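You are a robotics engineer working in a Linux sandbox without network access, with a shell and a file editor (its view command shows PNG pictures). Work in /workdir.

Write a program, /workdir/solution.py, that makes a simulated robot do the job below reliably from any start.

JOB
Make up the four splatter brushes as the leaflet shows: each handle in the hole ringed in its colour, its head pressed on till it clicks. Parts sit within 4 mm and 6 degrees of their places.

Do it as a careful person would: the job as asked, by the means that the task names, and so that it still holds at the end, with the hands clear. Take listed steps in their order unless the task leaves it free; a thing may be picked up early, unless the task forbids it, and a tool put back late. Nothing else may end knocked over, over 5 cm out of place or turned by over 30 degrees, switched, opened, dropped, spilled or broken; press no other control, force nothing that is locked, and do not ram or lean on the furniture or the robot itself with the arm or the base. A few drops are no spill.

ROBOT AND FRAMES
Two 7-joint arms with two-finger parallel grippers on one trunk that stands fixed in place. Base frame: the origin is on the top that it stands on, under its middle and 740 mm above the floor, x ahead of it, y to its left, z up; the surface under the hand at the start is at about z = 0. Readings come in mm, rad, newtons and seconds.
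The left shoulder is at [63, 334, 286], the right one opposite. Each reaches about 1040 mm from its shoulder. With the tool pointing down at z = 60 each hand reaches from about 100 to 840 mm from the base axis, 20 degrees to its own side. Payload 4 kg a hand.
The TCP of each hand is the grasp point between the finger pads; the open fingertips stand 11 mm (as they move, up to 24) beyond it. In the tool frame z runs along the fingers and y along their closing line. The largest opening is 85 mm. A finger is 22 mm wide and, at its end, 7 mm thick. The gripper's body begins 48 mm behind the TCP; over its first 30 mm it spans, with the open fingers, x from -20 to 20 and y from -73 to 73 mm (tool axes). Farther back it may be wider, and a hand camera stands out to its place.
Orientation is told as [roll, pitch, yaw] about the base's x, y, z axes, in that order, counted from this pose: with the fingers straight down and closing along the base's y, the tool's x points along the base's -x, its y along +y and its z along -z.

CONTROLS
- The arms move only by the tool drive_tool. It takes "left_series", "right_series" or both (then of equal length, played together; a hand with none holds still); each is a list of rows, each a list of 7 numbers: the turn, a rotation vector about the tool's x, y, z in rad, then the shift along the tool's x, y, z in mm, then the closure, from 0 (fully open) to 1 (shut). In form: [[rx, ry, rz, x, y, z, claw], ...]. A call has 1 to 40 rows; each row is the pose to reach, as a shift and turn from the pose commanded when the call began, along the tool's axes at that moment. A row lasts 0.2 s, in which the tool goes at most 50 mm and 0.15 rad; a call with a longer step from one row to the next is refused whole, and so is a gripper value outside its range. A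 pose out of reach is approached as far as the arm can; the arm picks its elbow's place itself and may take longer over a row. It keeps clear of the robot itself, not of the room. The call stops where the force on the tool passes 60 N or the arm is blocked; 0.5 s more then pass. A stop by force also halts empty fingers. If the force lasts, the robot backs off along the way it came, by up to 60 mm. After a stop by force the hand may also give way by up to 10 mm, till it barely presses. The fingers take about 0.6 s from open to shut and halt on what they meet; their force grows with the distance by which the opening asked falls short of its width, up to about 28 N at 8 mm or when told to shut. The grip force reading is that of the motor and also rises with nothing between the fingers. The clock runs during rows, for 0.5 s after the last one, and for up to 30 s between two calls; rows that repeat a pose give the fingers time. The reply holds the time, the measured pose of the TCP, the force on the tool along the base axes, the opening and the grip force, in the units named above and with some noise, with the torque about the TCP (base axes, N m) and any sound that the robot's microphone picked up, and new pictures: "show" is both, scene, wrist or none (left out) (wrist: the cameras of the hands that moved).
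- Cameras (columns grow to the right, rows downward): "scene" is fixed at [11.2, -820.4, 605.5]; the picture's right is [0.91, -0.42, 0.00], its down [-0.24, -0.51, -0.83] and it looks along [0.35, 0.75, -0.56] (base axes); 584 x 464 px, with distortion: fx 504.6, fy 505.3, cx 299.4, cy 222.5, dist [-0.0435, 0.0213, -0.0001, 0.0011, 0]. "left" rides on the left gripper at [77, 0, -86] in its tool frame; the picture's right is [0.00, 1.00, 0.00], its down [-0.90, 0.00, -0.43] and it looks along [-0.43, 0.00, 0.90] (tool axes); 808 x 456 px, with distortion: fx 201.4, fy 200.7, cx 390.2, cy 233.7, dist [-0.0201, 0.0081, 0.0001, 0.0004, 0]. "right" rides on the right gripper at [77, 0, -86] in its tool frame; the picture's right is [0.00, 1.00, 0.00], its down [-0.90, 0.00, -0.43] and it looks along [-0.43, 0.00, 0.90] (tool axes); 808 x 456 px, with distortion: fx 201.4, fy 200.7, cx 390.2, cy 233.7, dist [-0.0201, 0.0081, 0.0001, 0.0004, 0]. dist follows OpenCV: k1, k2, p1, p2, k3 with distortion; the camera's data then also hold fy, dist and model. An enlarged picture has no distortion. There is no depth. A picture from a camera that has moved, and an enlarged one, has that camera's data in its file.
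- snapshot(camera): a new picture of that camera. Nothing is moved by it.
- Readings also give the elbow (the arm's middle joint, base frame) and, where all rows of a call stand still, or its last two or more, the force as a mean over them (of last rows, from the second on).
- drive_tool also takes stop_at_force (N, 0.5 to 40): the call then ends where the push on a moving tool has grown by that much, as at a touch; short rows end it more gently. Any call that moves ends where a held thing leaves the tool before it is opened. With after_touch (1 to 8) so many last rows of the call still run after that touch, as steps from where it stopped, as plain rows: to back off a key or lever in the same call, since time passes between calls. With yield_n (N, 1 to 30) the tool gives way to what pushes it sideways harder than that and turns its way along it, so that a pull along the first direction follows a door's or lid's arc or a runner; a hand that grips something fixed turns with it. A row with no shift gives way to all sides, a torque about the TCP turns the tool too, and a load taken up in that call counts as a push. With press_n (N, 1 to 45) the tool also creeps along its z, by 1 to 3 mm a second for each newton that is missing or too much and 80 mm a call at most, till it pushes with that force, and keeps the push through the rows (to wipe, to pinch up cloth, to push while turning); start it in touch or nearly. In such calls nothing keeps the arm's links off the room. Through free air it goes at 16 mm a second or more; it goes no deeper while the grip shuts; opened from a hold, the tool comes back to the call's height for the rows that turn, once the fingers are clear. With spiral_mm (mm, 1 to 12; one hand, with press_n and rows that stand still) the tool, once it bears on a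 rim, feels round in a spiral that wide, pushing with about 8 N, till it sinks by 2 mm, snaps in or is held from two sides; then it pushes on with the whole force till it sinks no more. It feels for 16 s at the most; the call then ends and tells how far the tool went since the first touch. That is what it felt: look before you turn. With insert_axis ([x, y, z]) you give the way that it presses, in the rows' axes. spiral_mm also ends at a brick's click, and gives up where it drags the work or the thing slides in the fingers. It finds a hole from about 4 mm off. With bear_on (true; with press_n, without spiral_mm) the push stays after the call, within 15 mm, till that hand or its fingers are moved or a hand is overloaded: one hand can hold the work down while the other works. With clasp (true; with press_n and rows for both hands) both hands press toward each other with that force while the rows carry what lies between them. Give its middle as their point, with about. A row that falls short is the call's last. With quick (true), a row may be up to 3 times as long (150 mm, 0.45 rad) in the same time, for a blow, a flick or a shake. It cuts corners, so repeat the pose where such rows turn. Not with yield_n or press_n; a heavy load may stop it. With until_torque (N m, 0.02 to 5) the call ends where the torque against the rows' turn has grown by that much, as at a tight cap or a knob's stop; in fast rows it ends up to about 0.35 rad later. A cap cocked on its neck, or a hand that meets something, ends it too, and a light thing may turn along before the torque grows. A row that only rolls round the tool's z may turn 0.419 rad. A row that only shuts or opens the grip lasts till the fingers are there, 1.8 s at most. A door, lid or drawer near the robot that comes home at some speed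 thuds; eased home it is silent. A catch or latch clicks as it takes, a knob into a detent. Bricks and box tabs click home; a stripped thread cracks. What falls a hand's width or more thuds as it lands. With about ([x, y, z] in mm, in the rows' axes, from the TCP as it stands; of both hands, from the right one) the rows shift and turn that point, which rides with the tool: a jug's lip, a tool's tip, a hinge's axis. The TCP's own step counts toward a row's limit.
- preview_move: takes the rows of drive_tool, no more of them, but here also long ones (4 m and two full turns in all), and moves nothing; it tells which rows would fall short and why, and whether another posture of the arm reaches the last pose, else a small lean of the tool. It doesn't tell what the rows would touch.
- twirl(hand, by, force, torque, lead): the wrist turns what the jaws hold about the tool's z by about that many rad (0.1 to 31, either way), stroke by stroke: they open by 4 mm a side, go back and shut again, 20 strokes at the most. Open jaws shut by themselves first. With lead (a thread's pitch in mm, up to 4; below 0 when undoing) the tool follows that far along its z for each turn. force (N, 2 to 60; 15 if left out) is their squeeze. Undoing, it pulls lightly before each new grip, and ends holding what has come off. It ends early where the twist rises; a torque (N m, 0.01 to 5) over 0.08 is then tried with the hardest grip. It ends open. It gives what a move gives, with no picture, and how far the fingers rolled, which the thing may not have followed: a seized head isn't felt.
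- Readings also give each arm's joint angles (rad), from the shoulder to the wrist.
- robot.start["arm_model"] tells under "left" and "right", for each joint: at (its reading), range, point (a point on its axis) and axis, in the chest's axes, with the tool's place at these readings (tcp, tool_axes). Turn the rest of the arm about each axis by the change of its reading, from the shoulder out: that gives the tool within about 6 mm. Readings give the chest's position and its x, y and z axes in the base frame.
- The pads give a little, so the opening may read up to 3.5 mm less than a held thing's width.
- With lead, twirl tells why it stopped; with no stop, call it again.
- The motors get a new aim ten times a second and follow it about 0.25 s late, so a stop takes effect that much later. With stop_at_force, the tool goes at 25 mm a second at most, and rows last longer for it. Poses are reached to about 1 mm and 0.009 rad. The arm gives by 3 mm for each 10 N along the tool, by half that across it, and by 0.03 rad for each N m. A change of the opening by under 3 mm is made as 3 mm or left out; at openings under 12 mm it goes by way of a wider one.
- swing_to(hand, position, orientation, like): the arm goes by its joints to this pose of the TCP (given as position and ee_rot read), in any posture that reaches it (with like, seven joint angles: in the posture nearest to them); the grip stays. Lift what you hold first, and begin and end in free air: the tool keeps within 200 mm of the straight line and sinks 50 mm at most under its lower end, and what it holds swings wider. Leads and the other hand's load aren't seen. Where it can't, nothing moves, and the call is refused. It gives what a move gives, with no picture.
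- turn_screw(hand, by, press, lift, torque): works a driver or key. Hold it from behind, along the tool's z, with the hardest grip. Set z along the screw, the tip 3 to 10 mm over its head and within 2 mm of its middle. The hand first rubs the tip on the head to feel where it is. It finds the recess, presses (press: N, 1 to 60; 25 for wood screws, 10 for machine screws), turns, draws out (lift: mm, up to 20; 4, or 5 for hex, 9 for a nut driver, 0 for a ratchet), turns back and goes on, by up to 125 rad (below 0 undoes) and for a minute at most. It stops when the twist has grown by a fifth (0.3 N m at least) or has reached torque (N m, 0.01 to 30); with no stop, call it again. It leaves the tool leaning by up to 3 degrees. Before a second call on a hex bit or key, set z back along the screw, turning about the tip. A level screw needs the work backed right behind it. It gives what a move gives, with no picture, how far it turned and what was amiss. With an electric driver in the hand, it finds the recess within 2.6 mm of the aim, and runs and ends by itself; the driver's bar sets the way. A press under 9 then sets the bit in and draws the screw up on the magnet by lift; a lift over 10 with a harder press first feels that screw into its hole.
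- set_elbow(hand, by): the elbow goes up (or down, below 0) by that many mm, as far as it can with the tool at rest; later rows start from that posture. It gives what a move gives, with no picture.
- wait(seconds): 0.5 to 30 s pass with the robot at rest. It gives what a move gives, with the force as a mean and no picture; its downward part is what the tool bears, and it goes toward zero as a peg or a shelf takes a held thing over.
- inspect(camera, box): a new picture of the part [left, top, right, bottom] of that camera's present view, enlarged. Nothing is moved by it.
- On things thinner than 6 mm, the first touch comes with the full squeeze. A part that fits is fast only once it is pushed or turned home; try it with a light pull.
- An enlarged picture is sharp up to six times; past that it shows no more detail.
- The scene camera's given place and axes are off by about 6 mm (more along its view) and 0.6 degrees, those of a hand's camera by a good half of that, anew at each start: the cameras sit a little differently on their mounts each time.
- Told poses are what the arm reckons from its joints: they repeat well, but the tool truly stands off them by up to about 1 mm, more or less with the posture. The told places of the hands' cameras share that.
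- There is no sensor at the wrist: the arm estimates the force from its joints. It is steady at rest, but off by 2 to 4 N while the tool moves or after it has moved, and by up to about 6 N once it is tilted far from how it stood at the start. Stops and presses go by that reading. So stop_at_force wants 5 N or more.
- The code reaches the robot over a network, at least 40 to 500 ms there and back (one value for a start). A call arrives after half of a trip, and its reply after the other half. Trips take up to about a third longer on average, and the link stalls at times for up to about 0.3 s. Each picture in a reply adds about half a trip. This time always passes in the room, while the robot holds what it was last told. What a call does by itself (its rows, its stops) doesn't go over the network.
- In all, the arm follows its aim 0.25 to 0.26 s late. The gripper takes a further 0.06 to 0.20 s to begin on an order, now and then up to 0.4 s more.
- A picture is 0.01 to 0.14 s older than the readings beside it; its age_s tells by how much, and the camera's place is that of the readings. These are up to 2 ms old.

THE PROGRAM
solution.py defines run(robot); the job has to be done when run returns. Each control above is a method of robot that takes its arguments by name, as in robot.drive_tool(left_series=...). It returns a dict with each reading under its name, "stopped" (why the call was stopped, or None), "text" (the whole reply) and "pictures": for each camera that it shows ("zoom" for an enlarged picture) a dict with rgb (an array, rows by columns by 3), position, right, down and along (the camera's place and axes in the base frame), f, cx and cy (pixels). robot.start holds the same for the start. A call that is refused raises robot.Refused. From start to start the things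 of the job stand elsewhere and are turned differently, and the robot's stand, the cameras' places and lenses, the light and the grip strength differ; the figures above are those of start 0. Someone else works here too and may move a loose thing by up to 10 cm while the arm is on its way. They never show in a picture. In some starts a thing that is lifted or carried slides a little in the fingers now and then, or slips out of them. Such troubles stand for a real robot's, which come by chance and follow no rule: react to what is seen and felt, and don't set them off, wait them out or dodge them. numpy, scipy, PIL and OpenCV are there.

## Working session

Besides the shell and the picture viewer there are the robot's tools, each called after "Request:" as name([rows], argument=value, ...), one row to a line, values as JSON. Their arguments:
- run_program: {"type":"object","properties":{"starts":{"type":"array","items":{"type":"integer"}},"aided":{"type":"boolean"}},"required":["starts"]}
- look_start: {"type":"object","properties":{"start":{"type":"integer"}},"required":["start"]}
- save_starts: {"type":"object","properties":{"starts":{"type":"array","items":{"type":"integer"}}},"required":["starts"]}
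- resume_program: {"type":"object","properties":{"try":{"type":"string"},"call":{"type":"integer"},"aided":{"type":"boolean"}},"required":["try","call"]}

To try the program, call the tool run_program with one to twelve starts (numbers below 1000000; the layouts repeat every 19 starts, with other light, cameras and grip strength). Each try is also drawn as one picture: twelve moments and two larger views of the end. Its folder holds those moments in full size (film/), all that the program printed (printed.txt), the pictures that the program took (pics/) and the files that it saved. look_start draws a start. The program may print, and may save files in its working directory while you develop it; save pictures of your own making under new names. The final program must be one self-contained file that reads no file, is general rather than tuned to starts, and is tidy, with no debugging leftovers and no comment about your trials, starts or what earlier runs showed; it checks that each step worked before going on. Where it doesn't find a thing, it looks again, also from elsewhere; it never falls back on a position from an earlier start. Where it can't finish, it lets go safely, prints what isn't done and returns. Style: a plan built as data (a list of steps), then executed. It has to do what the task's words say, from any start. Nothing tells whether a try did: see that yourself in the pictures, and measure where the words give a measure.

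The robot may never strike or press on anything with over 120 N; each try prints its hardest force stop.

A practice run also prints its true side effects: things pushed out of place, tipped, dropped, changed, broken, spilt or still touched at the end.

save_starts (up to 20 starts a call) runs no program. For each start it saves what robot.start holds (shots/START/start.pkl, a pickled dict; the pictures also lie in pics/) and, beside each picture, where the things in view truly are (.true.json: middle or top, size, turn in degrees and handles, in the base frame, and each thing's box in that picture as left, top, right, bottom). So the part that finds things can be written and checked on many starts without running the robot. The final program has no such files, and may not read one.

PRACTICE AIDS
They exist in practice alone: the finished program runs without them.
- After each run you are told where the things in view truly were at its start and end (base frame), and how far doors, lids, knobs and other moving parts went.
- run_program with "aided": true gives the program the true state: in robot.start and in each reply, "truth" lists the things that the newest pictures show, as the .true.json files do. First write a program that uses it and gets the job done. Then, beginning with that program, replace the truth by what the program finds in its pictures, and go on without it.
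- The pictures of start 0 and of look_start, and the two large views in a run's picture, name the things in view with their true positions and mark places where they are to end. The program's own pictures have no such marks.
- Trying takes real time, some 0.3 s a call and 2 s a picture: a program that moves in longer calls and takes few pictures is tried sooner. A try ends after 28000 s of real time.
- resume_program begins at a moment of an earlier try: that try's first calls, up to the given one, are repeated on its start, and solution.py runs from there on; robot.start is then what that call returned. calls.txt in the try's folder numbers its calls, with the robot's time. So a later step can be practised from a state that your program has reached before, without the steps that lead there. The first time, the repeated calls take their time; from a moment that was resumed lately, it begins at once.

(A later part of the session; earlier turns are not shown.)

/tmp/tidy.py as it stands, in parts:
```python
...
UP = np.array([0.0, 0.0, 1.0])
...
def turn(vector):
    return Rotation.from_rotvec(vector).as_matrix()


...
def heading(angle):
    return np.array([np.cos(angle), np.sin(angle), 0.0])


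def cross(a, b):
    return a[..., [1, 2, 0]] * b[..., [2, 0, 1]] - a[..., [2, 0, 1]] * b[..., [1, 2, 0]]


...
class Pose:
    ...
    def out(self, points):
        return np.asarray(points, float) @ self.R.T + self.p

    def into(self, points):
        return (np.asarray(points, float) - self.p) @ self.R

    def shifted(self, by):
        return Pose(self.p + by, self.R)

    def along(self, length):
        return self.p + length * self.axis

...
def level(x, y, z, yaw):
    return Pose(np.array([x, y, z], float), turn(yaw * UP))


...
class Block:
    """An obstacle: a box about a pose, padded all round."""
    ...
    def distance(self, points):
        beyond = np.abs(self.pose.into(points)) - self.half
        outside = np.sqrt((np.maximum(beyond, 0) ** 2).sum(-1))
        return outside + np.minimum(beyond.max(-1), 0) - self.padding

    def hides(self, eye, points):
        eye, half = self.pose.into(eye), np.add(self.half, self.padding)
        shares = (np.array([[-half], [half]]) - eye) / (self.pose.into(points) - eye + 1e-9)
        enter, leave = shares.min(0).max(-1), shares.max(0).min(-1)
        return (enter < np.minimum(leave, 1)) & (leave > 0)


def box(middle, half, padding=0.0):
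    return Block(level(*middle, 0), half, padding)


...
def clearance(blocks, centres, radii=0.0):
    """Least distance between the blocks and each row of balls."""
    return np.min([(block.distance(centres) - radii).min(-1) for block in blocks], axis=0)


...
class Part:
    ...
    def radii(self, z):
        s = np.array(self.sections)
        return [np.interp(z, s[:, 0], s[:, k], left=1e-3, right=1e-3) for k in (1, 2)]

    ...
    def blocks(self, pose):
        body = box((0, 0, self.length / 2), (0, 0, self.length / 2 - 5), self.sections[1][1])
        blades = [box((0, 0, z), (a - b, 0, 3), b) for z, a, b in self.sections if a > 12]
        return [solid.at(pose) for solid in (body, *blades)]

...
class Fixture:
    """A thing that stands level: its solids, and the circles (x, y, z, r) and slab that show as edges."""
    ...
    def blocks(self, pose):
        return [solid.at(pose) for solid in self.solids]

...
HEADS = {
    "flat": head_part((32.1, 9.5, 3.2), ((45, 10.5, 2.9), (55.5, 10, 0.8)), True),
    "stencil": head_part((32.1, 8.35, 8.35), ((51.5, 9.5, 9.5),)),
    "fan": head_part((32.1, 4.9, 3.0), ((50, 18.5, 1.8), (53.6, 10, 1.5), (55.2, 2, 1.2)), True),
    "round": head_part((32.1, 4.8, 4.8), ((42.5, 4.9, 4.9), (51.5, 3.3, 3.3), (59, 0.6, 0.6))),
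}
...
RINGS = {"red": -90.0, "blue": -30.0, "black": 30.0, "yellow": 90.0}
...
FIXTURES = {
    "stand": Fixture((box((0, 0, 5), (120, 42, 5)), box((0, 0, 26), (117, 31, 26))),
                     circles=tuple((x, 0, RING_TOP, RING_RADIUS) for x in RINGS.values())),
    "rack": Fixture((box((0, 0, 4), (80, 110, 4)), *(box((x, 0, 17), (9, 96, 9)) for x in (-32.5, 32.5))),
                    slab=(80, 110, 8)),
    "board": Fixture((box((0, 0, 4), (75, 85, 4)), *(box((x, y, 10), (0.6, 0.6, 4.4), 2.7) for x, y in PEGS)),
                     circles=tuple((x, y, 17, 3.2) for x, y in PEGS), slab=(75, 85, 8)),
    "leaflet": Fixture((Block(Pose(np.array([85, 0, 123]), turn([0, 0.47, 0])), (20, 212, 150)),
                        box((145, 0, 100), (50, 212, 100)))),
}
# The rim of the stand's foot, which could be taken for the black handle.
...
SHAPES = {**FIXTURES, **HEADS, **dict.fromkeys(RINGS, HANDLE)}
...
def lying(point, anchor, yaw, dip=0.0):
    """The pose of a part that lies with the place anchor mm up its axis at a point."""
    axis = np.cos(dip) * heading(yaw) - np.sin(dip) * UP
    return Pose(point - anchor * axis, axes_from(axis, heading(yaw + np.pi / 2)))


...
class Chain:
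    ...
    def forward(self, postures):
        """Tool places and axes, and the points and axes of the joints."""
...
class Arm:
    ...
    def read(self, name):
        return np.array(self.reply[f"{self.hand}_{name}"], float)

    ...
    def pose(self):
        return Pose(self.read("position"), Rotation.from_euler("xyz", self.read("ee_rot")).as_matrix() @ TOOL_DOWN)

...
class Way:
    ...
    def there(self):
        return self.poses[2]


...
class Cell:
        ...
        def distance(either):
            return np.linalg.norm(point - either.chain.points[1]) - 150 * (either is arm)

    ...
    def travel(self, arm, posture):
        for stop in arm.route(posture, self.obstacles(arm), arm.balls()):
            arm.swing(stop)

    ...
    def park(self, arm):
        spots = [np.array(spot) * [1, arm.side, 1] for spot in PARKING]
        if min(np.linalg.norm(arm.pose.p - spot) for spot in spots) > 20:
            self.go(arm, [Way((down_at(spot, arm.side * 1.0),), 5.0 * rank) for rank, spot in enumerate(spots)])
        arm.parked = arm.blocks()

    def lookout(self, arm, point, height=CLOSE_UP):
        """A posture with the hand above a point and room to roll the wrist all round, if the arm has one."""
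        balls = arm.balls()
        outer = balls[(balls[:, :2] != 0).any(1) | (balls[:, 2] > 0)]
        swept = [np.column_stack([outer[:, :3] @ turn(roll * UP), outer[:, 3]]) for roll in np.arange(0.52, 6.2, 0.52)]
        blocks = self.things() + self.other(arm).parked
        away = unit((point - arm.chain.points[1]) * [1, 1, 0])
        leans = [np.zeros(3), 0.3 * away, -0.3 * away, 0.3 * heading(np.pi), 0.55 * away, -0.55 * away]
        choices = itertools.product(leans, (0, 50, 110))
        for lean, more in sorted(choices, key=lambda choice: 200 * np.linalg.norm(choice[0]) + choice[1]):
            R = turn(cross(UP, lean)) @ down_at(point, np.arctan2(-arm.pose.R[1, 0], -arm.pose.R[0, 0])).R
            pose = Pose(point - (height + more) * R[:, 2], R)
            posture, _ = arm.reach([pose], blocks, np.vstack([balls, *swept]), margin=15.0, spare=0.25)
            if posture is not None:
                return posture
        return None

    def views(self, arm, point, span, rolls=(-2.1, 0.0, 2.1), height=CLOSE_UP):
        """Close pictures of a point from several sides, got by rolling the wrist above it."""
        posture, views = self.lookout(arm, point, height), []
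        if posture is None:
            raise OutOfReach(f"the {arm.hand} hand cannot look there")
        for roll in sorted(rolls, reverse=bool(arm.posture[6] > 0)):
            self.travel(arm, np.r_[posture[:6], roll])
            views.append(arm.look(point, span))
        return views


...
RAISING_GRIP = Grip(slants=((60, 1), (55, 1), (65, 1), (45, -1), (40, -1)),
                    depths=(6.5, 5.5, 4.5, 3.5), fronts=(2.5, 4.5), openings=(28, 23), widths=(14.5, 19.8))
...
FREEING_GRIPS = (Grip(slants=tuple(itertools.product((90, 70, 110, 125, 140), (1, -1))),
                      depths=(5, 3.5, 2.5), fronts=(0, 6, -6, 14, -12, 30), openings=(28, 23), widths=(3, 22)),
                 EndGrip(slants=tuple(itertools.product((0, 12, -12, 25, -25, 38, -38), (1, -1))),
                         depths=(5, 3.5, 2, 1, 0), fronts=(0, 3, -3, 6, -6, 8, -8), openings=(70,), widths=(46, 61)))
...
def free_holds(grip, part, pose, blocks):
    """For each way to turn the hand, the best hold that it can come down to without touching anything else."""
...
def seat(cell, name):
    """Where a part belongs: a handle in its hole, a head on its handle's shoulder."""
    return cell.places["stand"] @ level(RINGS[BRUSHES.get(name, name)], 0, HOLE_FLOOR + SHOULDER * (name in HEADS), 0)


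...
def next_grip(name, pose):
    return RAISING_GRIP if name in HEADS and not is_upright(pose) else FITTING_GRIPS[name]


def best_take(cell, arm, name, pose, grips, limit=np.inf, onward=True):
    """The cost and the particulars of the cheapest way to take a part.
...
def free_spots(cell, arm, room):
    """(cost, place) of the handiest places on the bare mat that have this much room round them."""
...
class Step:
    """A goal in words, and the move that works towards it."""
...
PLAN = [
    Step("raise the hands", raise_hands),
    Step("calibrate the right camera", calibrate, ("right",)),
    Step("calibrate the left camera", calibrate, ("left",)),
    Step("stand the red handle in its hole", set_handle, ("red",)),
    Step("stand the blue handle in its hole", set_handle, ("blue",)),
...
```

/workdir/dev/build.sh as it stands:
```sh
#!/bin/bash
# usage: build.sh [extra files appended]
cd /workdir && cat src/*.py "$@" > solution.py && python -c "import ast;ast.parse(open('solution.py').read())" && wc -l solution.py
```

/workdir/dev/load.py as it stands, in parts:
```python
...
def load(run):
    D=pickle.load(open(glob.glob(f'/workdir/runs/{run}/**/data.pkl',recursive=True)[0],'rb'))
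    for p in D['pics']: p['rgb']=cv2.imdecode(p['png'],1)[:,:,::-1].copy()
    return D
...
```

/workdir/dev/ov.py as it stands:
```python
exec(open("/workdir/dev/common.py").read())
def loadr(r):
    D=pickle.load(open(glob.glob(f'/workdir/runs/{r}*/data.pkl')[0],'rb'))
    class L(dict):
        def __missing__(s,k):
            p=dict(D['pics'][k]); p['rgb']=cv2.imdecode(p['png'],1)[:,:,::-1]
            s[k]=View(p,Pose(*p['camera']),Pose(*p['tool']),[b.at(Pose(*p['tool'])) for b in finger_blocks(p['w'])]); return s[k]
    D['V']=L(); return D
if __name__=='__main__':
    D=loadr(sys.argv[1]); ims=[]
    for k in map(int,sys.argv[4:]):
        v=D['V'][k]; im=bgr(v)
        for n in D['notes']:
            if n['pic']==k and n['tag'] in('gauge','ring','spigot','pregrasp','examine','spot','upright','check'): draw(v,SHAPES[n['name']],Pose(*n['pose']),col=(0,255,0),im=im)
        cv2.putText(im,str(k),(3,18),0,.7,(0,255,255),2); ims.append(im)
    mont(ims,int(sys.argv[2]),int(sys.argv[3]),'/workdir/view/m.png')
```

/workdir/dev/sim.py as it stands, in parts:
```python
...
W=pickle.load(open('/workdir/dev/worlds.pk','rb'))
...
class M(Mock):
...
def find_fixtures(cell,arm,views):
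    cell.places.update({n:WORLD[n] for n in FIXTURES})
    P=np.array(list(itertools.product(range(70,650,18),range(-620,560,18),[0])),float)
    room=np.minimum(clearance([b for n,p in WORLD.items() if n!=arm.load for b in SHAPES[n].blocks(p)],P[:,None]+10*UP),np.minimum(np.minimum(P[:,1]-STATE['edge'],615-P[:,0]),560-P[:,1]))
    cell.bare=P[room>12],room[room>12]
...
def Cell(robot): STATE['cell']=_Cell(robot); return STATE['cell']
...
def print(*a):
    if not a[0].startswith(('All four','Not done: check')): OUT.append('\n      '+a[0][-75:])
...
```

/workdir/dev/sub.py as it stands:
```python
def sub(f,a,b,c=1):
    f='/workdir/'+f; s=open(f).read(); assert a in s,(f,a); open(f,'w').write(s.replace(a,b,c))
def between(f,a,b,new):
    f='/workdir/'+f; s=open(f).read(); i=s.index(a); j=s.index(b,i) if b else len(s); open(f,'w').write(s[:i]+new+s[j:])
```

View /workdir/view/m.png

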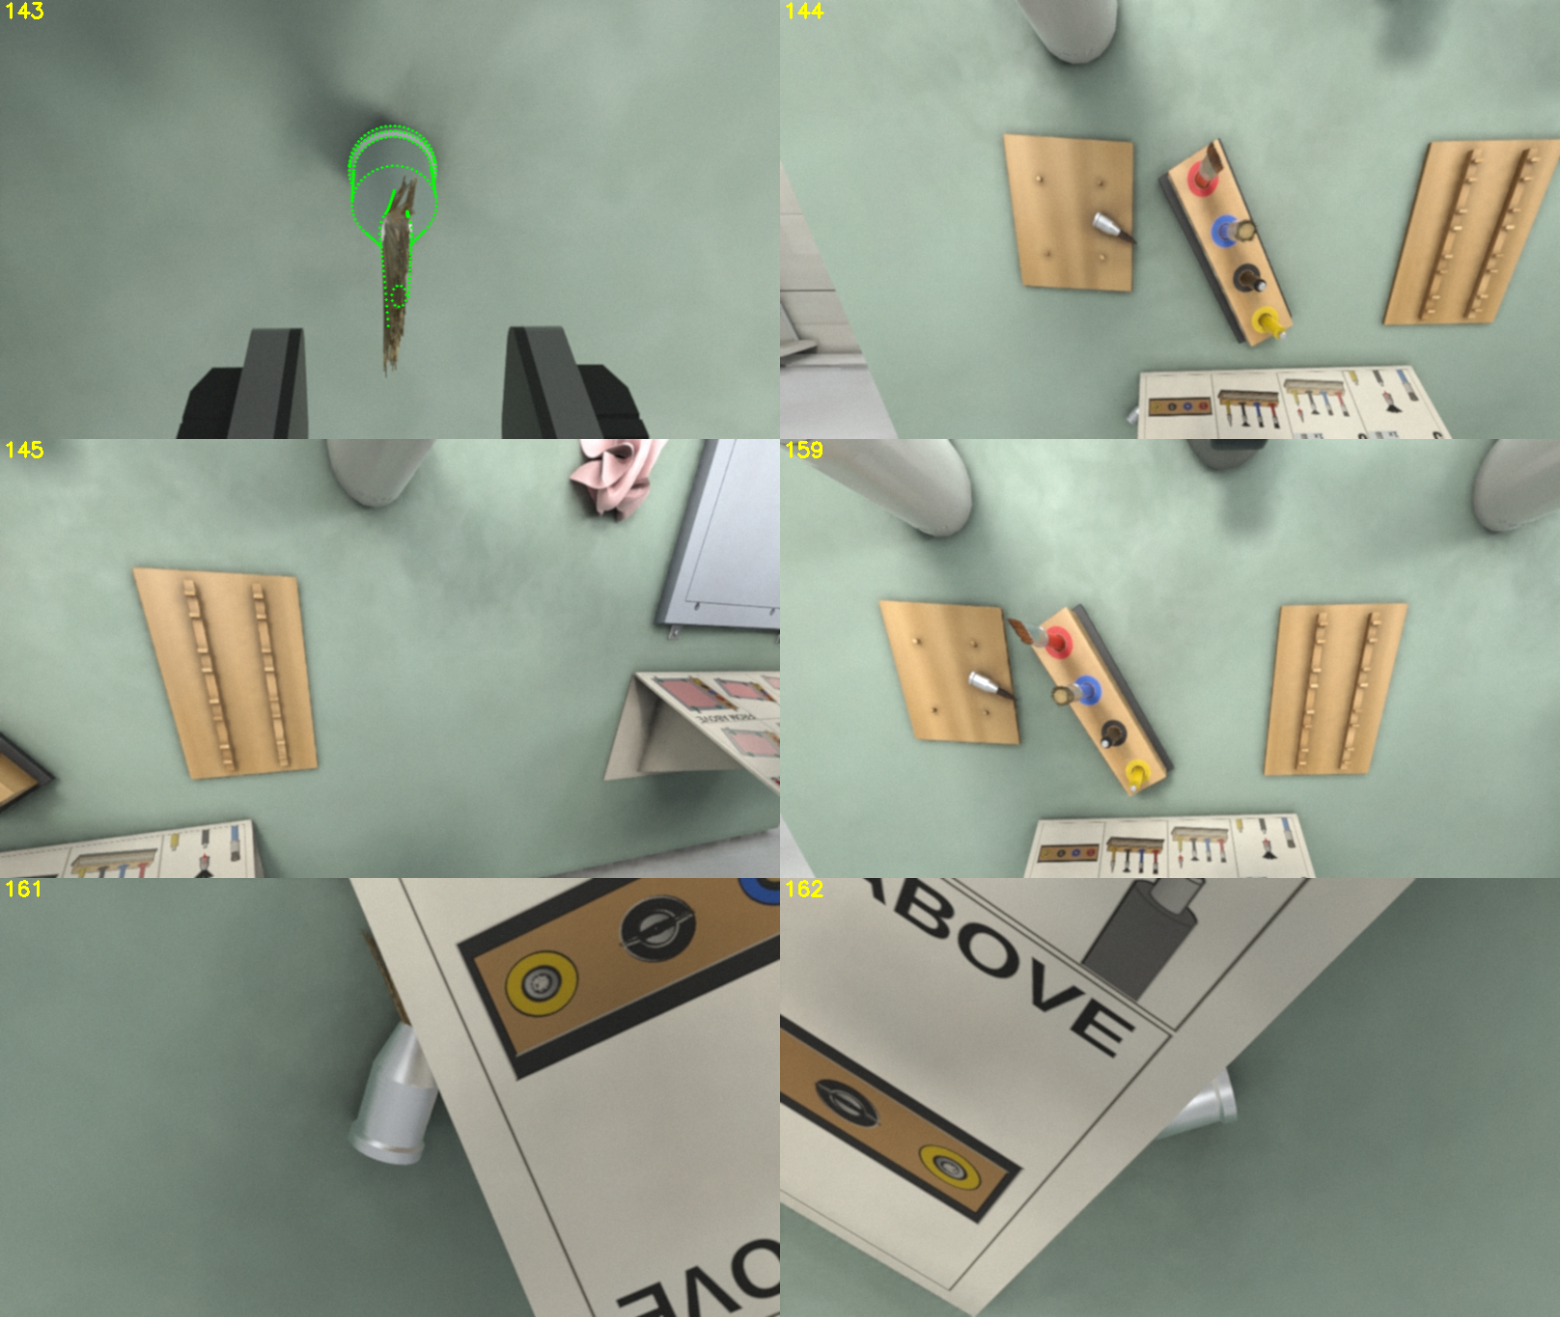

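View /workdir/view/leaf_side.png

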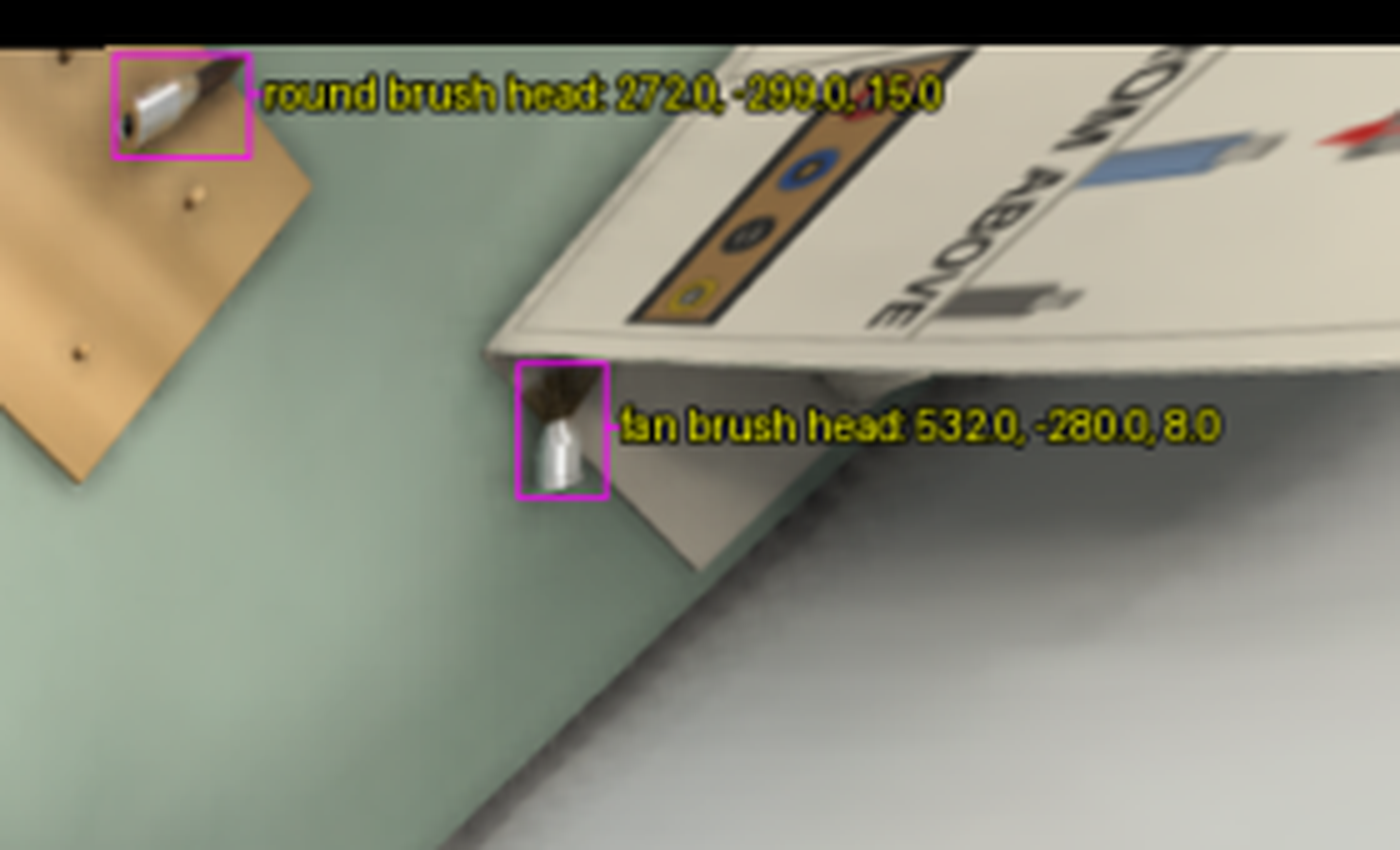

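```bash
cd /workdir && cat > dev/t51.py <<'E'
import sys; ARGS=sys.argv[1:]; sys.argv=['x']; __name__='x'
exec(open('/workdir/dev/sim.py').read())
import builtins
D=pickle.load(open('/workdir/runs/060_start336/data.pkl','rb'))
N=D['notes']
last=lambda tag,name:[Pose(*n['pose']) for n in N if n['tag']==tag and n['name']==name][-1]
i=336%19
fan=[Pose(*n['pose']) for n in N if n['tag']=='spot' and n['pic']==255][0]
SOLID=FIXTURES['leaflet']
HOLLOW=Fixture((Block(Pose(np.array([70, 0, 131]), turn([0, 0.47, 0])), (3, 212, 150)),box((145, 0, 100), (50, 120, 100))))
for lab,L in (('solid',SOLID),('hollow',HOLLOW)):
  for dy in (0,4):
    SHAPES['leaflet']=FIXTURES['leaflet']=L
    WORLD.clear(); WORLD.update({n:Pose(*p) for n,p in W[i].items() if n in FIXTURES}); m=M(i); m.i=i; STATE['edge']=-600
    WORLD['leaflet']=last('fixture','leaflet'); WORLD['leaflet']=Pose(np.array([466,-71+dy,0.]),WORLD['leaflet'].R)
    cell=Cell(m); find_fixtures(cell,cell.arms['left'],0); [cell.park(a) for a in cell.arms.values()]
    cell.places['fan']=fan
    things=cell.things(['fan'])
    for g in (RAISING_GRIP,*FREEING_GRIPS):
        H=list(free_holds(g,HEADS['fan'],fan,things))
        builtins.print(lab,dy,len(H),[(round(c,1),np.round(t.axis,2)) for c,o,t in H[:6]])
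    c,ch=best_take(cell,cell.arms['right'],'fan',fan,[RAISING_GRIP,*FREEING_GRIPS]); builtins.print('  ->',c,ch and ch[2].there.axis)
builtins.print(fan.p,fan.axis,WORLD['leaflet'].into(fan.p))
E
OMP_NUM_THREADS=1 python dev/t51.py
```

```text
solid 0 0 []
solid 0 0 []
solid 0 0 []
  -> inf None
solid 4 0 []
solid 4 0 []
solid 4 0 []
  -> inf None
hollow 0 0 []
hollow 0 8 [(np.float64(1.7), array([-0.09,  0.28, -0.95])), (np.float64(5.0), array([ 0.01,  0.41, -0.91])), (np.float64(2.8), array([-0.09,  0.28, -0.95])), (np.float64(5.3), array([ 0.01,  0.41, -0.91])), (np.float64(2.3), array([-0.29,  0.42, -0.86])), (np.float64(5.6), array([-0.21,  0.53, -0.82]))]
hollow 0 0 []
  -> 13.398245497472981 [-0.21  0.53 -0.82]
hollow 4 0 []
hollow 4 8 [(np.float64(1.7), array([-0.09,  0.28, -0.95])), (np.float64(5.0), array([ 0.01,  0.41, -0.91])), (np.float64(2.0), array([-0.09,  0.28, -0.95])), (np.float64(5.3), array([ 0.01,  0.41, -0.91])), (np.float64(2.3), array([-0.29,  0.42, -0.86])), (np.float64(5.6), array([-0.21,  0.53, -0.82]))]
hollow 4 0 []
  -> 13.382990451177141 [-0.21  0.53 -0.82]
[ 553.37 -297.92   10.6 ] [-0.77  0.63 -0.1 ] [  81.57 -233.03   10.6 ]
```

```bash
cd /workdir && cat > /tmp/bp.py <<'E'
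import sys; sys.argv=['x']; __name__='x'
exec(open('/workdir/dev/ov.py').read())
D=loadr('060_start336')
L=level(467.5,-69,0,np.radians(1))
def bp(k,u,v,z=0):
    V=D['V'][k]; s=V.rgb.shape[1]/520
    d=V.camera.R@np.r_[(np.array([u,v])*s-V.centre)/V.f,1]; P=V.camera.p+d*(z-V.camera.p[2])/d[2]; return np.round(L.into(P),1)
print('corner back',bp(148,2,155),'front',bp(148,465,230),'left-bottom',bp(148,14,290))
print('248 strut',bp(248,3,217),bp(248,30,232),'front',bp(248,398,286))
print(pickle.load(open('/workdir/shots/0/start.pkl','rb'))['arm_model']['right']['range'])
E
OMP_NUM_THREADS=1 python /tmp/bp.py; OMP_NUM_THREADS=1 python dev/ov.py 060_start336 2 780 248 271 213 255
```

```text
corner back [ 194.2 -208.2    0. ] front [  -0.1 -208.     0. ] left-bottom [ 193.9 -143.5    0. ]
248 strut [ 148.2 -126.7    0. ] [ 134.7 -129.1    0. ] front [   1.1 -209.7    0. ]
[[-3.05433, 3.05433], [-2.19911, 2.19911], [-3.05433, 3.05433], [0.03491, 2.53073], [-3.05433, 3.05433], [-2.04204, 2.04204], [-3.05433, 3.05433]]
```

View /workdir/view/m.png

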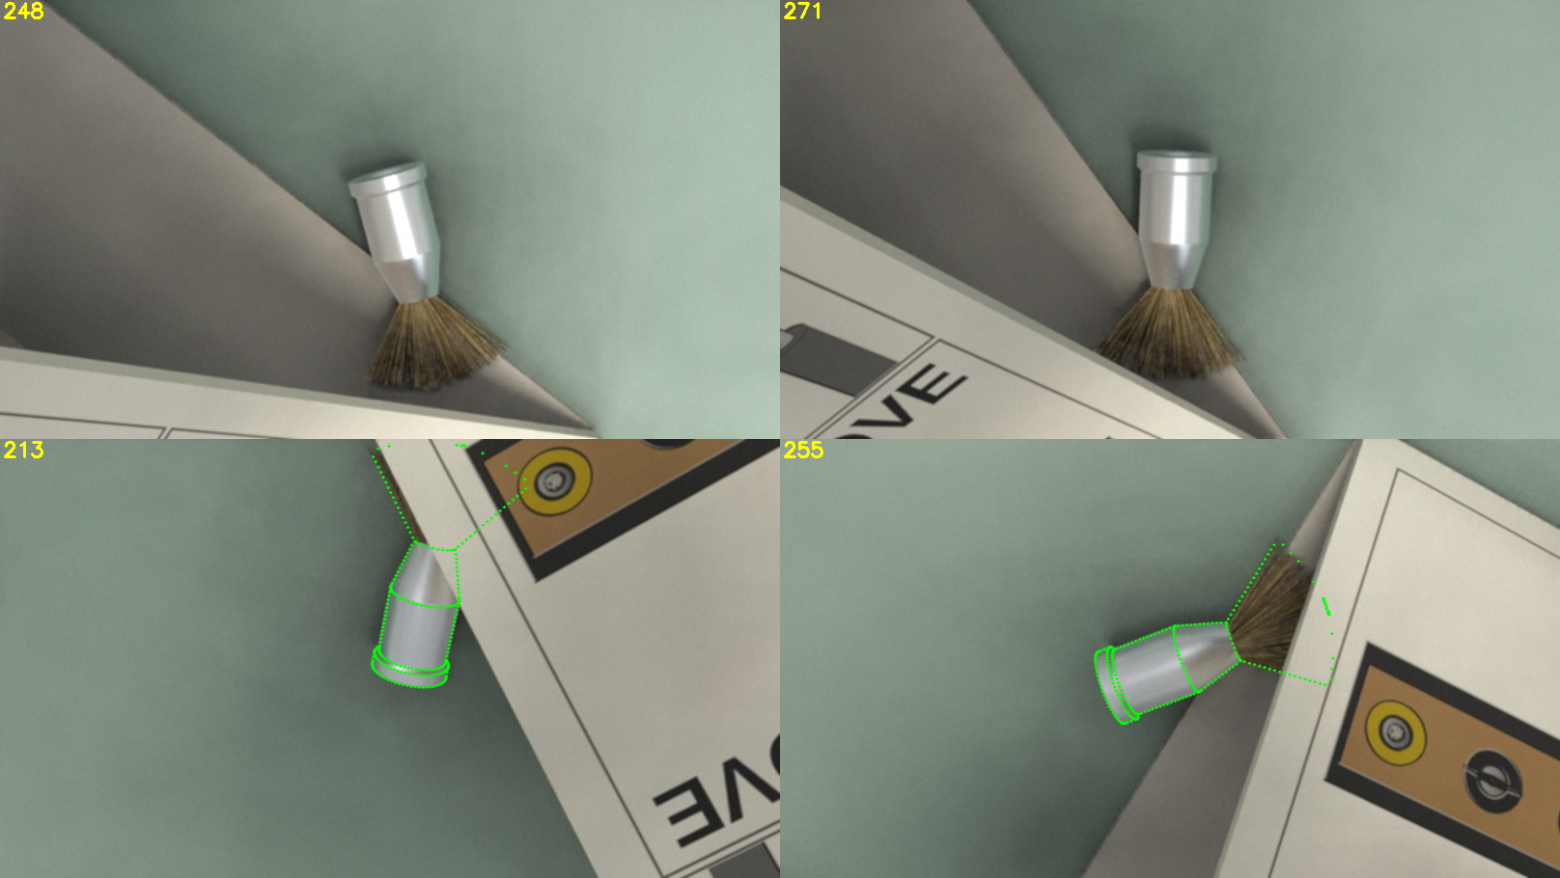

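```bash
cd /workdir && python - <<'E'
exec(open('/workdir/dev/sub.py').read())
sub('src/b_shapes.py','''    "leaflet": Fixture((Block(Pose(np.array([85, 0, 123]), turn([0, 0.47, 0])), (20, 212, 150)),
                        box((145, 0, 100), (50, 212, 100)))),
''','''    # A leaning card on a flat base, propped in the middle and open at the sides.
    "leaflet": Fixture((Block(Pose(np.array([71.7, 0, 130]), turn([0, 0.47, 0])), (5, 212, 152)),
                        box((97, 0, 0), (97, 210, 1)), box((145, 0, 100), (50, 135, 100)))),
''')
sub('src/f_cell.py','''        posture, views = self.lookout(arm, point, height), []
''','''        def screened(roll):
            p, R, _, _ = arm.chain.forward(np.r_[posture[:6], roll])
            eye = Pose(p[0], R[0]).out(arm.mount.p)
            return any(block.hides(eye, point) for block in self.blocks("leaflet"))

        posture, views = self.lookout(arm, point, height), []
''')
sub('src/f_cell.py','''            self.travel(arm, np.r_[posture[:6], roll])
''','''            nearby = np.clip(roll + np.array([0, 0.5, -0.5, 1, -1, 1.5, -1.5]), -2.7, 2.7)
            self.travel(arm, np.r_[posture[:6], min(nearby, key=screened)])
''')
E
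bash dev/final.sh /tmp/tidy.py
cat > dev/t52.py <<'E'
import sys; ARGS=sys.argv[1:]; sys.argv=['x']; __name__='x'
exec(open('/workdir/dev/sim.py').read())
import builtins
# where can a fallen head not be gripped?  landing places along the carrying corridor
seed=int(ARGS[0]); rng=np.random.default_rng(seed); res=[]; t0=time.time()
REST={'fan':(9.3,.1),'flat':(9.3,.11),'round':(9.3,.125),'stencil':(9.4,0)}
while time.time()-t0<float(ARGS[1]):
    i=int(rng.integers(19)); w={n:Pose(*p) for n,p in W[i].items()}
    WORLD.clear(); WORLD.update({n:w[n] for n in FIXTURES}); m=M(i); m.i=i; STATE['edge']={1:-490,2:-490,3:-490,10:-550}.get(i,-600)
    cell=Cell(m); find_fixtures(cell,cell.arms['left'],0); [cell.park(a) for a in cell.arms.values()]
    for rep in range(6):
        for n in (*RINGS,*HEADS): cell.places.pop(n,None)
        order=list(HEADS); k=int(rng.choice(4,p=(.2,.1,.5,.2))); name=order[k]
        for c in RINGS: cell.places[c]=seat(cell,c)
        for h in order[:k]: cell.places[h]=seat(cell,h)
        for h in order[k+1:]: cell.places[h]=w[h]
        a=free_spots(cell,cell.arms['right'],55)[rng.integers(3)][1]; b=seat(cell,name).p if rng.random()<.6 else w[name].p
        for _ in range(500):
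            c=a+(b-a)*rng.uniform(0,1)+rng.normal(0,60,3); z,dip=REST[name]
            on=[s.pose.p[2]+s.half[2] for s in [*cell.blocks('stand'),SHAPES['board'].blocks(w['board'])[0]] if s.distance(np.r_[c[:2],s.pose.p[2]])<-3]
            c[2]=z+max(on+[0]); P=lying(c,2,rng.uniform(0,6.3),dip); P=P.shifted(-14*P.axis*[1,1,0])
            zz=np.linspace(0,SHAPES[name].length,14); A,B=SHAPES[name].radii(zz)
            pts=np.vstack([P.out(np.c_[A*np.cos(t),B*np.sin(t),zz]) for t in np.arange(0,6.3,.52)])
            if clearance(cell.things([name])[1:],pts)>-1.2 and c[1]>STATE['edge']+15 and w['leaflet'].into(c)[0]<190 and min(np.linalg.norm(c[:2]-[63,y]) for y in(-334,334))>65: break
        cell.places[name]=P
        look=[cell.lookout(x,P.along(16)) is not None for x in cell.arms.values()]
        cst,ch=best_take(cell,cell.arms['right'],name,P,[next_grip(name,P),*FREEING_GRIPS])
        kind='--' if ch is None else ('R' if ch[1] is RAISING_GRIP else 'FE'[FREEING_GRIPS.index(ch[1])])
        res.append(kind if any(look) else 'nolook')
        if kind=='--' or not any(look): builtins.print(i,name,res[-1],np.round(P.along(16)),'leaf',np.round(w['leaflet'].into(P.along(16))),'stand',np.round(w['stand'].into(P.along(16))),'axis/leaf',np.round(w['leaflet'].R.T@P.axis,1),'axis/stand',np.round(w['stand'].R.T@P.axis,1),'sh',round(np.linalg.norm(c[:2]-[63,-334])),flush=True)
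builtins.print(Counter(res))
E
(OMP_NUM_THREADS=1 python dev/t52.py 1 480 > /tmp/mc1.txt 2>&1 &) ; OMP_NUM_THREADS=1 python dev/t52.py 2 480 > /tmp/mc2.txt 2>&1; sleep 25; cat /tmp/mc1.txt /tmp/mc2.txt
```

```text
undefined set()
1855 lines; over 120: 0 max 120
7 fan -- [346.  16.  60.] leaf [-181.  105.   60.] stand [ -4. -12.  60.] axis/leaf [-0.9  0.5 -0.1] axis/stand [ 0.9 -0.5 -0.1] sh 450
16 round -- [ 564. -191.    8.] leaf [  25. -102.    8.] stand [209.  16.   8.] axis/leaf [-0.2  1.  -0.1] axis/stand [-0.8  0.5 -0.1] sh 521
5 fan -- [247.  17.  60.] leaf [-227.  131.   60.] stand [ 16. -13.  60.] axis/leaf [ 0.9 -0.3 -0.1] axis/stand [ 0.7 -0.7 -0.1] sh 396
9 fan nolook [ 526. -291.    8.] leaf [  84. -232.    8.] stand [ 29. 394.   8.] axis/leaf [ 1.   0.2 -0.1] axis/stand [-0.8  0.6 -0.1] sh 465
13 fan -- [ 492. -294.    8.] leaf [  21. -226.    8.] stand [  99. -219.    8.] axis/leaf [ 0.9  0.4 -0.1] axis/stand [ 1.  -0.  -0.1] sh 431
6 flat -- [324. -58.  60.] leaf [-184.   82.   60.] stand [-49. -12.  60.] axis/leaf [ 1.   0.2 -0.1] axis/stand [ 0.5 -0.8 -0.1] sh 380
8 round nolook [ 61. -74.   8.] leaf [-411.  113.    8.] stand [212.  33.   8.] axis/leaf [ 1.   0.1 -0.1] axis/stand [-1.  -0.1 -0.1] sh 260
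11 fan -- [ 521. -326.    8.] leaf [  36. -220.    8.] stand [-181.  239.    8.] axis/leaf [ 0.8  0.6 -0.1] axis/stand [-0.9 -0.5 -0.1] sh 458
0 round -- [ 335. -122.   60.] leaf [-216. -102.   60.] stand [-31.  18.  60.] axis/leaf [-0.2  1.  -0.1] axis/stand [ 0.9  0.4 -0.1] sh 345
13 fan -- [ 309. -158.   60.] leaf [-160.  -87.   60.] stand [  4. -11.  60.] axis/leaf [-0.1 -1.  -0.1] axis/stand [-0.6 -0.8 -0.1] sh 302
6 fan -- [302. -60.  60.] leaf [-206.   84.   60.] stand [-55.  10.  60.] axis/leaf [-1.  -0.2 -0.1] axis/stand [-0.6  0.8 -0.1] sh 364
Counter({'R': 340, 'F': 166, '--': 9, 'E': 5, 'nolook': 2})
15 fan -- [593.  18.   8.] leaf [76. 71.  8.] stand [-236.  188.    8.] axis/leaf [-0.6 -0.8 -0.1] axis/stand [ 0.9  0.4 -0.1] sh 637
1 fan -- [201. 129.  60.] leaf [-247.  128.   60.] stand [ 21. -17.  60.] axis/leaf [ 0.4 -0.9 -0.1] axis/stand [-1.   0.1 -0.1] sh 483
17 round -- [ 369. -240.    8.] leaf [-142. -139.    8.] stand [137.   7.   8.] axis/leaf [-1.   0.1 -0.1] axis/stand [-0.  -1.  -0.1] sh 320
14 flat -- [ 577. -323.    8.] leaf [  50. -190.    8.] stand [158. 378.   8.] axis/leaf [ 0.8  0.6 -0.1] axis/stand [-0.9  0.5 -0.1] sh 514
16 flat -- [ 382. -304.   16.] leaf [-155. -218.   16.] stand [ 159. -192.   16.] axis/leaf [ 0.7  0.7 -0.1] axis/stand [ 0.   1.  -0.1] sh 320
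1 round nolook [188. 203.   8.] leaf [-257.  203.    8.] stand [ 90. -51.   8.] axis/leaf [-0.5  0.9 -0.1] axis/stand [ 1.  -0.1 -0.1] sh 552
8 stencil nolook [ 586. -379.    9.] leaf [ 104. -210.    9.] stand [-318.  328.    9.] axis/leaf [-0.3  0.9  0. ] axis/stand [ 0.4 -0.9  0. ] sh 525
Counter({'R': 298, 'F': 165, 'E': 10, '--': 5, 'nolook': 2})
```

```bash
cd /workdir && python - <<'E'
exec(open('/workdir/dev/sub.py').read())
sub('src/f_cell.py','''        leans = [np.zeros(3), 0.3 * away, -0.3 * away, 0.3 * heading(np.pi), 0.55 * away, -0.55 * away]
''','''        sides = (away, -away, heading(np.pi), cross(UP, away), cross(away, UP))
        leans = [np.zeros(3)] + [size * side for size in (0.3, 0.55) for side in sides]
''')
E
bash dev/final.sh /tmp/tidy.py; ls dev/*.py | xargs grep -ln "resum" ; cat dev/faults5.py | head -70; ls runs | tail -30; (OMP_NUM_THREADS=1 python dev/t52.py 1 300 > /tmp/mc1.txt 2>&1 &) ; OMP_NUM_THREADS=1 python dev/t52.py 2 300 > /tmp/mc2.txt 2>&1; sleep 15; cut -c1-100 /tmp/mc1.txt /tmp/mc2.txt
```

```text
undefined set()
1856 lines; over 120: 0 max 120

FAULT = {}
_pick_up = pick_up
def pick_up(cell, arm, name):
    if name in HEADS and name not in FAULT and not is_upright(cell.places[name]):
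        g = FREEING_GRIPS[1]
        _, choice = best_take(cell, arm, name, cell.places[name], [g])
        if choice is None:
            print("Trouble FAULT no end grip", name)
            return _pick_up(cell, arm, name)
        FAULT[name] = 1
        arm = take(cell, name, *choice)
        arm.glide(arm.pose.shifted(LIFT * UP))
        t = SPY.T["leaflet"]; L = level(*t["centre"][:2], 0, np.radians(t["yaw"] + 90)) @ level(-96.5, 0, 0, 0)
        rolled = Pose(np.zeros(3), axes_from(UP, arm.held.R.T @ [0.01, 0, -1])).inverse()
        T = []
        for y in (-150, -90, -30, 40, 120):
            for s in (1, -1):
                axis = s * L.R[:, 1]
                T.append((0, Pose(L.out([-9 - 7 * (name == "fan"), y, 9.3]) - 27 * axis, axes_from(axis, UP - 0.25 * L.R[:, 0])) @ rolled))
        target = carry(cell, arm, T)
        arm.glide((target @ arm.held.inverse()).shifted(40 * UP)); gauge(arm)
        tool = least_turned(target, arm) @ arm.held.inverse()
        arm.slide(tool.shifted(10 * UP), step=5.0, stop_at_force=10); arm.slide(tool.shifted(-2 * UP), step=1.5, stop_at_force=6)
        let_go(cell, arm); del cell.places[name]
        raise Trouble("FAULT %s laid at the leaflet" % name)
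    return _pick_up(cell, arm, name)
def touch(cell):
    arm = cell.use(cell.arms["right"]); spot = free_spots(cell, arm, 80)[0][1]
    cell.go(arm, [Way((down_at(spot + 60 * UP),))])
    for o in (17, 28, 40, 52, 59, 70, 85):
        arm.grip(o); arm.glide(down_at(spot + (PAD_TIP - drawn_back(o) + 6) * UP)); f0 = arm.read("ft_force")[2]; out = []
        for _ in range(10):
            arm.slide(arm.aim.shifted(-1.5 * UP)); out.append((round(arm.pose.p[2], 1), round(arm.read("ft_force")[2] - f0, 1)))
            if out[-1][1] > 6: break
        print("Trouble TOUCH", o, arm.width, "model %.1f" % (PAD_TIP - drawn_back(arm.width)), [tuple(map(float, v)) for v in out[-3:]])
        arm.slide(down_at(spot + 45 * UP))
    arm.slide(down_at(spot + 160 * UP))
    return True
PLAN.insert(7, Step("touch", touch))
057_start315
057_start316
057_start317
057_start318
057_start319
057_start320
057_start321
057_start322
057_start323
057_start324
057_start325
057_start326
058_start319
058_start327
058_start328
059_start328
059_start329
059_start330
060_start331
060_start332
060_start333
060_start334
060_start335
060_start336
060_start337
060_start338
060_start339
060_start340
060_start341
060_start342
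7 fan -- [346.  16.  60.] leaf [-181.  105.   60.] stand [ -4. -12.  60.] axis/leaf [-0.9  0.5 -0.1]
16 round -- [ 564. -191.    8.] leaf [  25. -102.    8.] stand [209.  16.   8.] axis/leaf [-0.2  1. 
5 fan -- [247.  17.  60.] leaf [-227.  131.   60.] stand [ 16. -13.  60.] axis/leaf [ 0.9 -0.3 -0.1]
13 fan -- [ 492. -294.    8.] leaf [  21. -226.    8.] stand [  99. -219.    8.] axis/leaf [ 0.9  0.
6 flat -- [324. -58.  60.] leaf [-184.   82.   60.] stand [-49. -12.  60.] axis/leaf [ 1.   0.2 -0.1
Counter({'R': 225, 'F': 119, '--': 5, 'E': 5})
15 fan -- [593.  18.   8.] leaf [76. 71.  8.] stand [-236.  188.    8.] axis/leaf [-0.6 -0.8 -0.1] a
1 fan -- [201. 129.  60.] leaf [-247.  128.   60.] stand [ 21. -17.  60.] axis/leaf [ 0.4 -0.9 -0.1]
17 round -- [ 369. -240.    8.] leaf [-142. -139.    8.] stand [137.   7.   8.] axis/leaf [-1.   0.1
Counter({'R': 201, 'F': 120, 'E': 6, '--': 3})
```

```bash
cd /workdir && bash dev/build.sh dev/trace.py
```

```text
1938 solution.py
```

Request:
resume_program(try="060_start336", call=552, aided=true)

```text
start 336: the program ran to its end; ended at 1770 s after 0 calls; force stops 0; side effects: none; picture: runs/061_start336/film.png
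truly, at the start (base frame, mm): brush stand middle [300.0, -151.0, 26.0], turned 29.0 degrees; red brush handle middle [314.0, 161.0, 25.0], turned -179.0 degrees; blue brush handle middle [210.0, 160.0, 25.0], turned -179.0 degrees; black brush handle middle [366.0, 161.0, 25.0], turned -179.0 degrees; yellow brush handle middle [262.0, 160.0, 25.0], turned -179.0 degrees; flat brush head middle [376.0, -371.0, 7.0], turned -11.0 degrees; stencil brush head middle [290.0, -402.0, 17.0], turned -67.0 degrees; fan brush head middle [319.0, -350.0, 15.0], turned -29.0 degrees; round brush head middle [272.0, -299.0, 15.0], turned 60.0 degrees; brush leaflet middle [564.0, -67.0, 133.0], turned -89.0 degrees; handle board middle [288.0, 160.0, 13.0], turned -89.0 degrees; brush head board middle [258.0, -354.0, 9.0], turned -93.0 degrees
truly, at the end (base frame, mm): brush stand middle [300.0, -151.0, 26.0], turned 29.0 degrees; red brush handle middle [221.0, -195.0, 74.0], turned -127.0 degrees; blue brush handle middle [273.0, -166.0, 74.0], turned -136.0 degrees; black brush handle middle [326.0, -136.0, 74.0], turned -137.0 degrees; yellow brush handle middle [379.0, -107.0, 74.0], turned -112.0 degrees; flat brush head middle [220.0, -195.0, 144.0], turned -151.0 degrees; stencil brush head middle [274.0, -166.0, 142.0], turned -66.0 degrees; fan brush head middle [532.0, -280.0, 8.0], turned -129.0 degrees; round brush head middle [272.0, -299.0, 15.0], turned 60.0 degrees; brush leaflet middle [564.0, -67.0, 133.0], turned -89.0 degrees; brush head board middle [258.0, -354.0, 9.0], turned -93.0 degrees
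[0] Traceback (most recent call last):
  File "solution.py", line 1934, in run
    _run(robot)
    ~~~~^^^^^^^
  File "solution.py", line 1869, in run
    cell = Cell(robot)
  File "solution.py", line 961, in __init__
    self.arms = {hand: Arm(robot, hand) for hand in ("left", "right")}
                       ~~~^^^^^^^^^^^^^
  File "solution.py", line 742, in __init__
    self.lens = robot.start["pictures"][hand]
                ~~~~~~~~~~~~~~~~~~~~~~~^^^^^^
KeyError: 'left'

[0] END 0 calls 0 pics 0 s; cpu 1
```

```bash
cd /workdir && cat > dev/resume.py <<'E'

_spy = spy
def spy(robot):
    s = _spy(robot)
    s.start = dict(robot.start, pictures={h: robot.snapshot(camera=h)["pictures"][h] for h in ("left", "right")})
    return s
E
bash dev/build.sh dev/trace.py dev/resume.py
```

```text
1944 solution.py
```

Request:
resume_program(try="060_start336", call=552, aided=true)

```text
start 336: the program ran to its end; ended at 2795 s after 286 calls; force stops 0; side effects: none; picture: runs/062_start336/film.png
truly, at the start (base frame, mm): brush stand middle [300.0, -151.0, 26.0], turned 29.0 degrees; red brush handle middle [314.0, 161.0, 25.0], turned -179.0 degrees; blue brush handle middle [210.0, 160.0, 25.0], turned -179.0 degrees; black brush handle middle [366.0, 161.0, 25.0], turned -179.0 degrees; yellow brush handle middle [262.0, 160.0, 25.0], turned -179.0 degrees; flat brush head middle [376.0, -371.0, 7.0], turned -11.0 degrees; stencil brush head middle [290.0, -402.0, 17.0], turned -67.0 degrees; fan brush head middle [319.0, -350.0, 15.0], turned -29.0 degrees; round brush head middle [272.0, -299.0, 15.0], turned 60.0 degrees; brush leaflet middle [564.0, -67.0, 133.0], turned -89.0 degrees; handle board middle [288.0, 160.0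, 13.0], turned -89.0 degrees; brush head board middle [258.0, -354.0, 9.0], turned -93.0 degrees
truly, at the end (base frame, mm): brush stand middle [300.0, -151.0, 26.0], turned 29.0 degrees; red brush handle middle [221.0, -195.0, 74.0], turned -127.0 degrees; blue brush handle middle [274.0, -164.0, 74.0], turned -139.0 degrees; black brush handle middle [326.0, -136.0, 74.0], turned -137.0 degrees; yellow brush handle middle [379.0, -107.0, 74.0], turned -112.0 degrees; flat brush head middle [220.0, -195.0, 144.0], turned -151.0 degrees; stencil brush head middle [274.0, -160.0, 142.0], turned -69.0 degrees; fan brush head middle [532.0, -280.0, 8.0], turned -129.0 degrees; round brush head middle [272.0, -299.0, 15.0], turned 60.0 degrees
[82] Trouble while trying to stand the red handle in its hole: the red handle is nowhere to be seen
[131] Trouble while trying to stand the red handle in its hole: the red handle is nowhere to be seen
[183] Trouble while trying to stand the red handle in its hole: the red handle is nowhere to be seen
[229] Trouble while trying to stand the red handle in its hole: the red handle is nowhere to be seen
[279] Trouble while trying to stand the red handle in its hole: the red handle is nowhere to be seen
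[284] Not done: stand the red handle in its hole
[284] Not done: stand the blue handle in its hole
[284] Not done: stand the black handle in its hole
[284] Not done: stand the yellow handle in its hole
[284] Not done: press the flat head onto the red handle
[284] Not done: press the stencil head onto the blue handle
[284] Not done: press the fan head onto the black handle
[284] Not done: press the round head onto the yellow handle
[284] Not done: check the flat brush once more
[284] Not done: check the stencil brush once more
[284] Not done: check the fan brush once more
[284] END 284 calls 100 pics 2794.5 s; cpu 227
```

```bash
cd /workdir && cat > dev/mkresume.py <<'E'
"""usage: mkresume.py RUN CALL heads_done  -> writes dev/resume.py with the program's own knowledge at that call"""
import sys,pickle,glob,numpy as np
D=pickle.load(open(glob.glob(f'/workdir/runs/{sys.argv[1]}*/data.pkl')[0],'rb')); n=int(sys.argv[2]); done=sys.argv[3].split(',')
M={}
for p in D['pics']:
    if p['n']<=n: (tp,tR),(cp,cR)=p['tool'],p['camera']; M[p['hand']]=((tR.T@(cp-tp)).tolist(),(tR.T@cR).tolist(),None if p['mat'] is None else np.array(p['mat']).tolist())
P={}
for t in D['notes']:
    if t['n']<=n and (t['tag'],t['name']) in [('calibrated','stand'),('fixture','leaflet'),('fixture','board'),('fixture','rack')]+[('upright',h) for h in done+['red','blue','black','yellow']]: P[t['name']]=(t['pose'][0].tolist(),t['pose'][1].tolist())
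open('/workdir/dev/resume.py','w').write(f'''
_spy = spy
def spy(robot):
    s = _spy(robot)
    s.start = dict(robot.start, pictures={{h: robot.snapshot(camera=h)["pictures"][h] for h in ("left", "right")}})
    return s
def restore(cell):
    for h, (p, R, mat) in {M}.items():
        cell.arms[h].mount = Pose(np.array(p), np.array(R)); cell.arms[h].mat = np.array(mat)
    cell.places.update({{k: Pose(np.array(p), np.array(R)) for k, (p, R) in {P}.items()}})
    cell.fitted |= {{*RINGS, *{done}}}
    cell.working = cell.arms["right"]; cell.park(cell.arms["left"]); cell.arms["right"].parked = cell.arms["left"].blocks()[:1]; cell.troubles = 3
    return True
PLAN[:7] = [Step("restore", restore)]
PLAN[1:1 + {len(done)}] = []
''')
E
python dev/mkresume.py 060_start336 552 flat,stencil && bash dev/build.sh dev/trace.py dev/resume.py
```

```text
1953 solution.py
```

Request:
resume_program(try="060_start336", call=552, aided=true)

```text
start 336: the program ran to its end; ended at 3196 s after 455 calls; force stops 0; side effects: none; picture: runs/063_start336/film.png
truly, at the start (base frame, mm): brush stand middle [300.0, -151.0, 26.0], turned 29.0 degrees; red brush handle middle [314.0, 161.0, 25.0], turned -179.0 degrees; blue brush handle middle [210.0, 160.0, 25.0], turned -179.0 degrees; black brush handle middle [366.0, 161.0, 25.0], turned -179.0 degrees; yellow brush handle middle [262.0, 160.0, 25.0], turned -179.0 degrees; flat brush head middle [376.0, -371.0, 7.0], turned -11.0 degrees; stencil brush head middle [290.0, -402.0, 17.0], turned -67.0 degrees; fan brush head middle [319.0, -350.0, 15.0], turned -29.0 degrees; round brush head middle [272.0, -299.0, 15.0], turned 60.0 degrees; brush leaflet middle [564.0, -67.0, 133.0], turned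 -89.0 degrees; handle board middle [288.0, 160.0, 13.0], turned -89.0 degrees; brush head board middle [258.0, -354.0, 9.0], turned -93.0 degrees
truly, at the end (base frame, mm): brush stand middle [300.0, -151.0, 26.0], turned 29.0 degrees; red brush handle middle [221.0, -195.0, 74.0], turned -127.0 degrees; blue brush handle middle [273.0, -166.0, 74.0], turned -136.0 degrees; black brush handle middle [326.0, -136.0, 74.0], turned -138.0 degrees; yellow brush handle middle [379.0, -108.0, 74.0], turned -112.0 degrees; flat brush head middle [221.0, -195.0, 144.0], turned -151.0 degrees; stencil brush head middle [274.0, -166.0, 142.0], turned -66.0 degrees; fan brush head middle [326.0, -136.0, 143.0], turned 28.0 degrees; round brush head middle [378.0, -108.0, 145.0], turned 119.0 degrees
[81]    STOPPED 81 drive_tool stopped in row 8 (right hand): the held thing left the tool; the commanded pose is now the measured one
[81] Trouble while trying to press the fan head onto the black handle: the right hand was stopped: stopped in row 8 (right hand): the held thing left the tool; the commanded pose is now the measured one
[263]    STOPPED 263 drive_tool stopped in row 8 (right hand): the held thing left the tool; the commanded pose is now the measured one
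[263] Trouble while trying to press the fan head onto the black handle: the right hand was stopped: stopped in row 8 (right hand): the held thing left the tool; the commanded pose is now the measured one
[453] All four brushes are made up.
[453] END 453 calls 150 pics 3196.2 s; cpu 148
```

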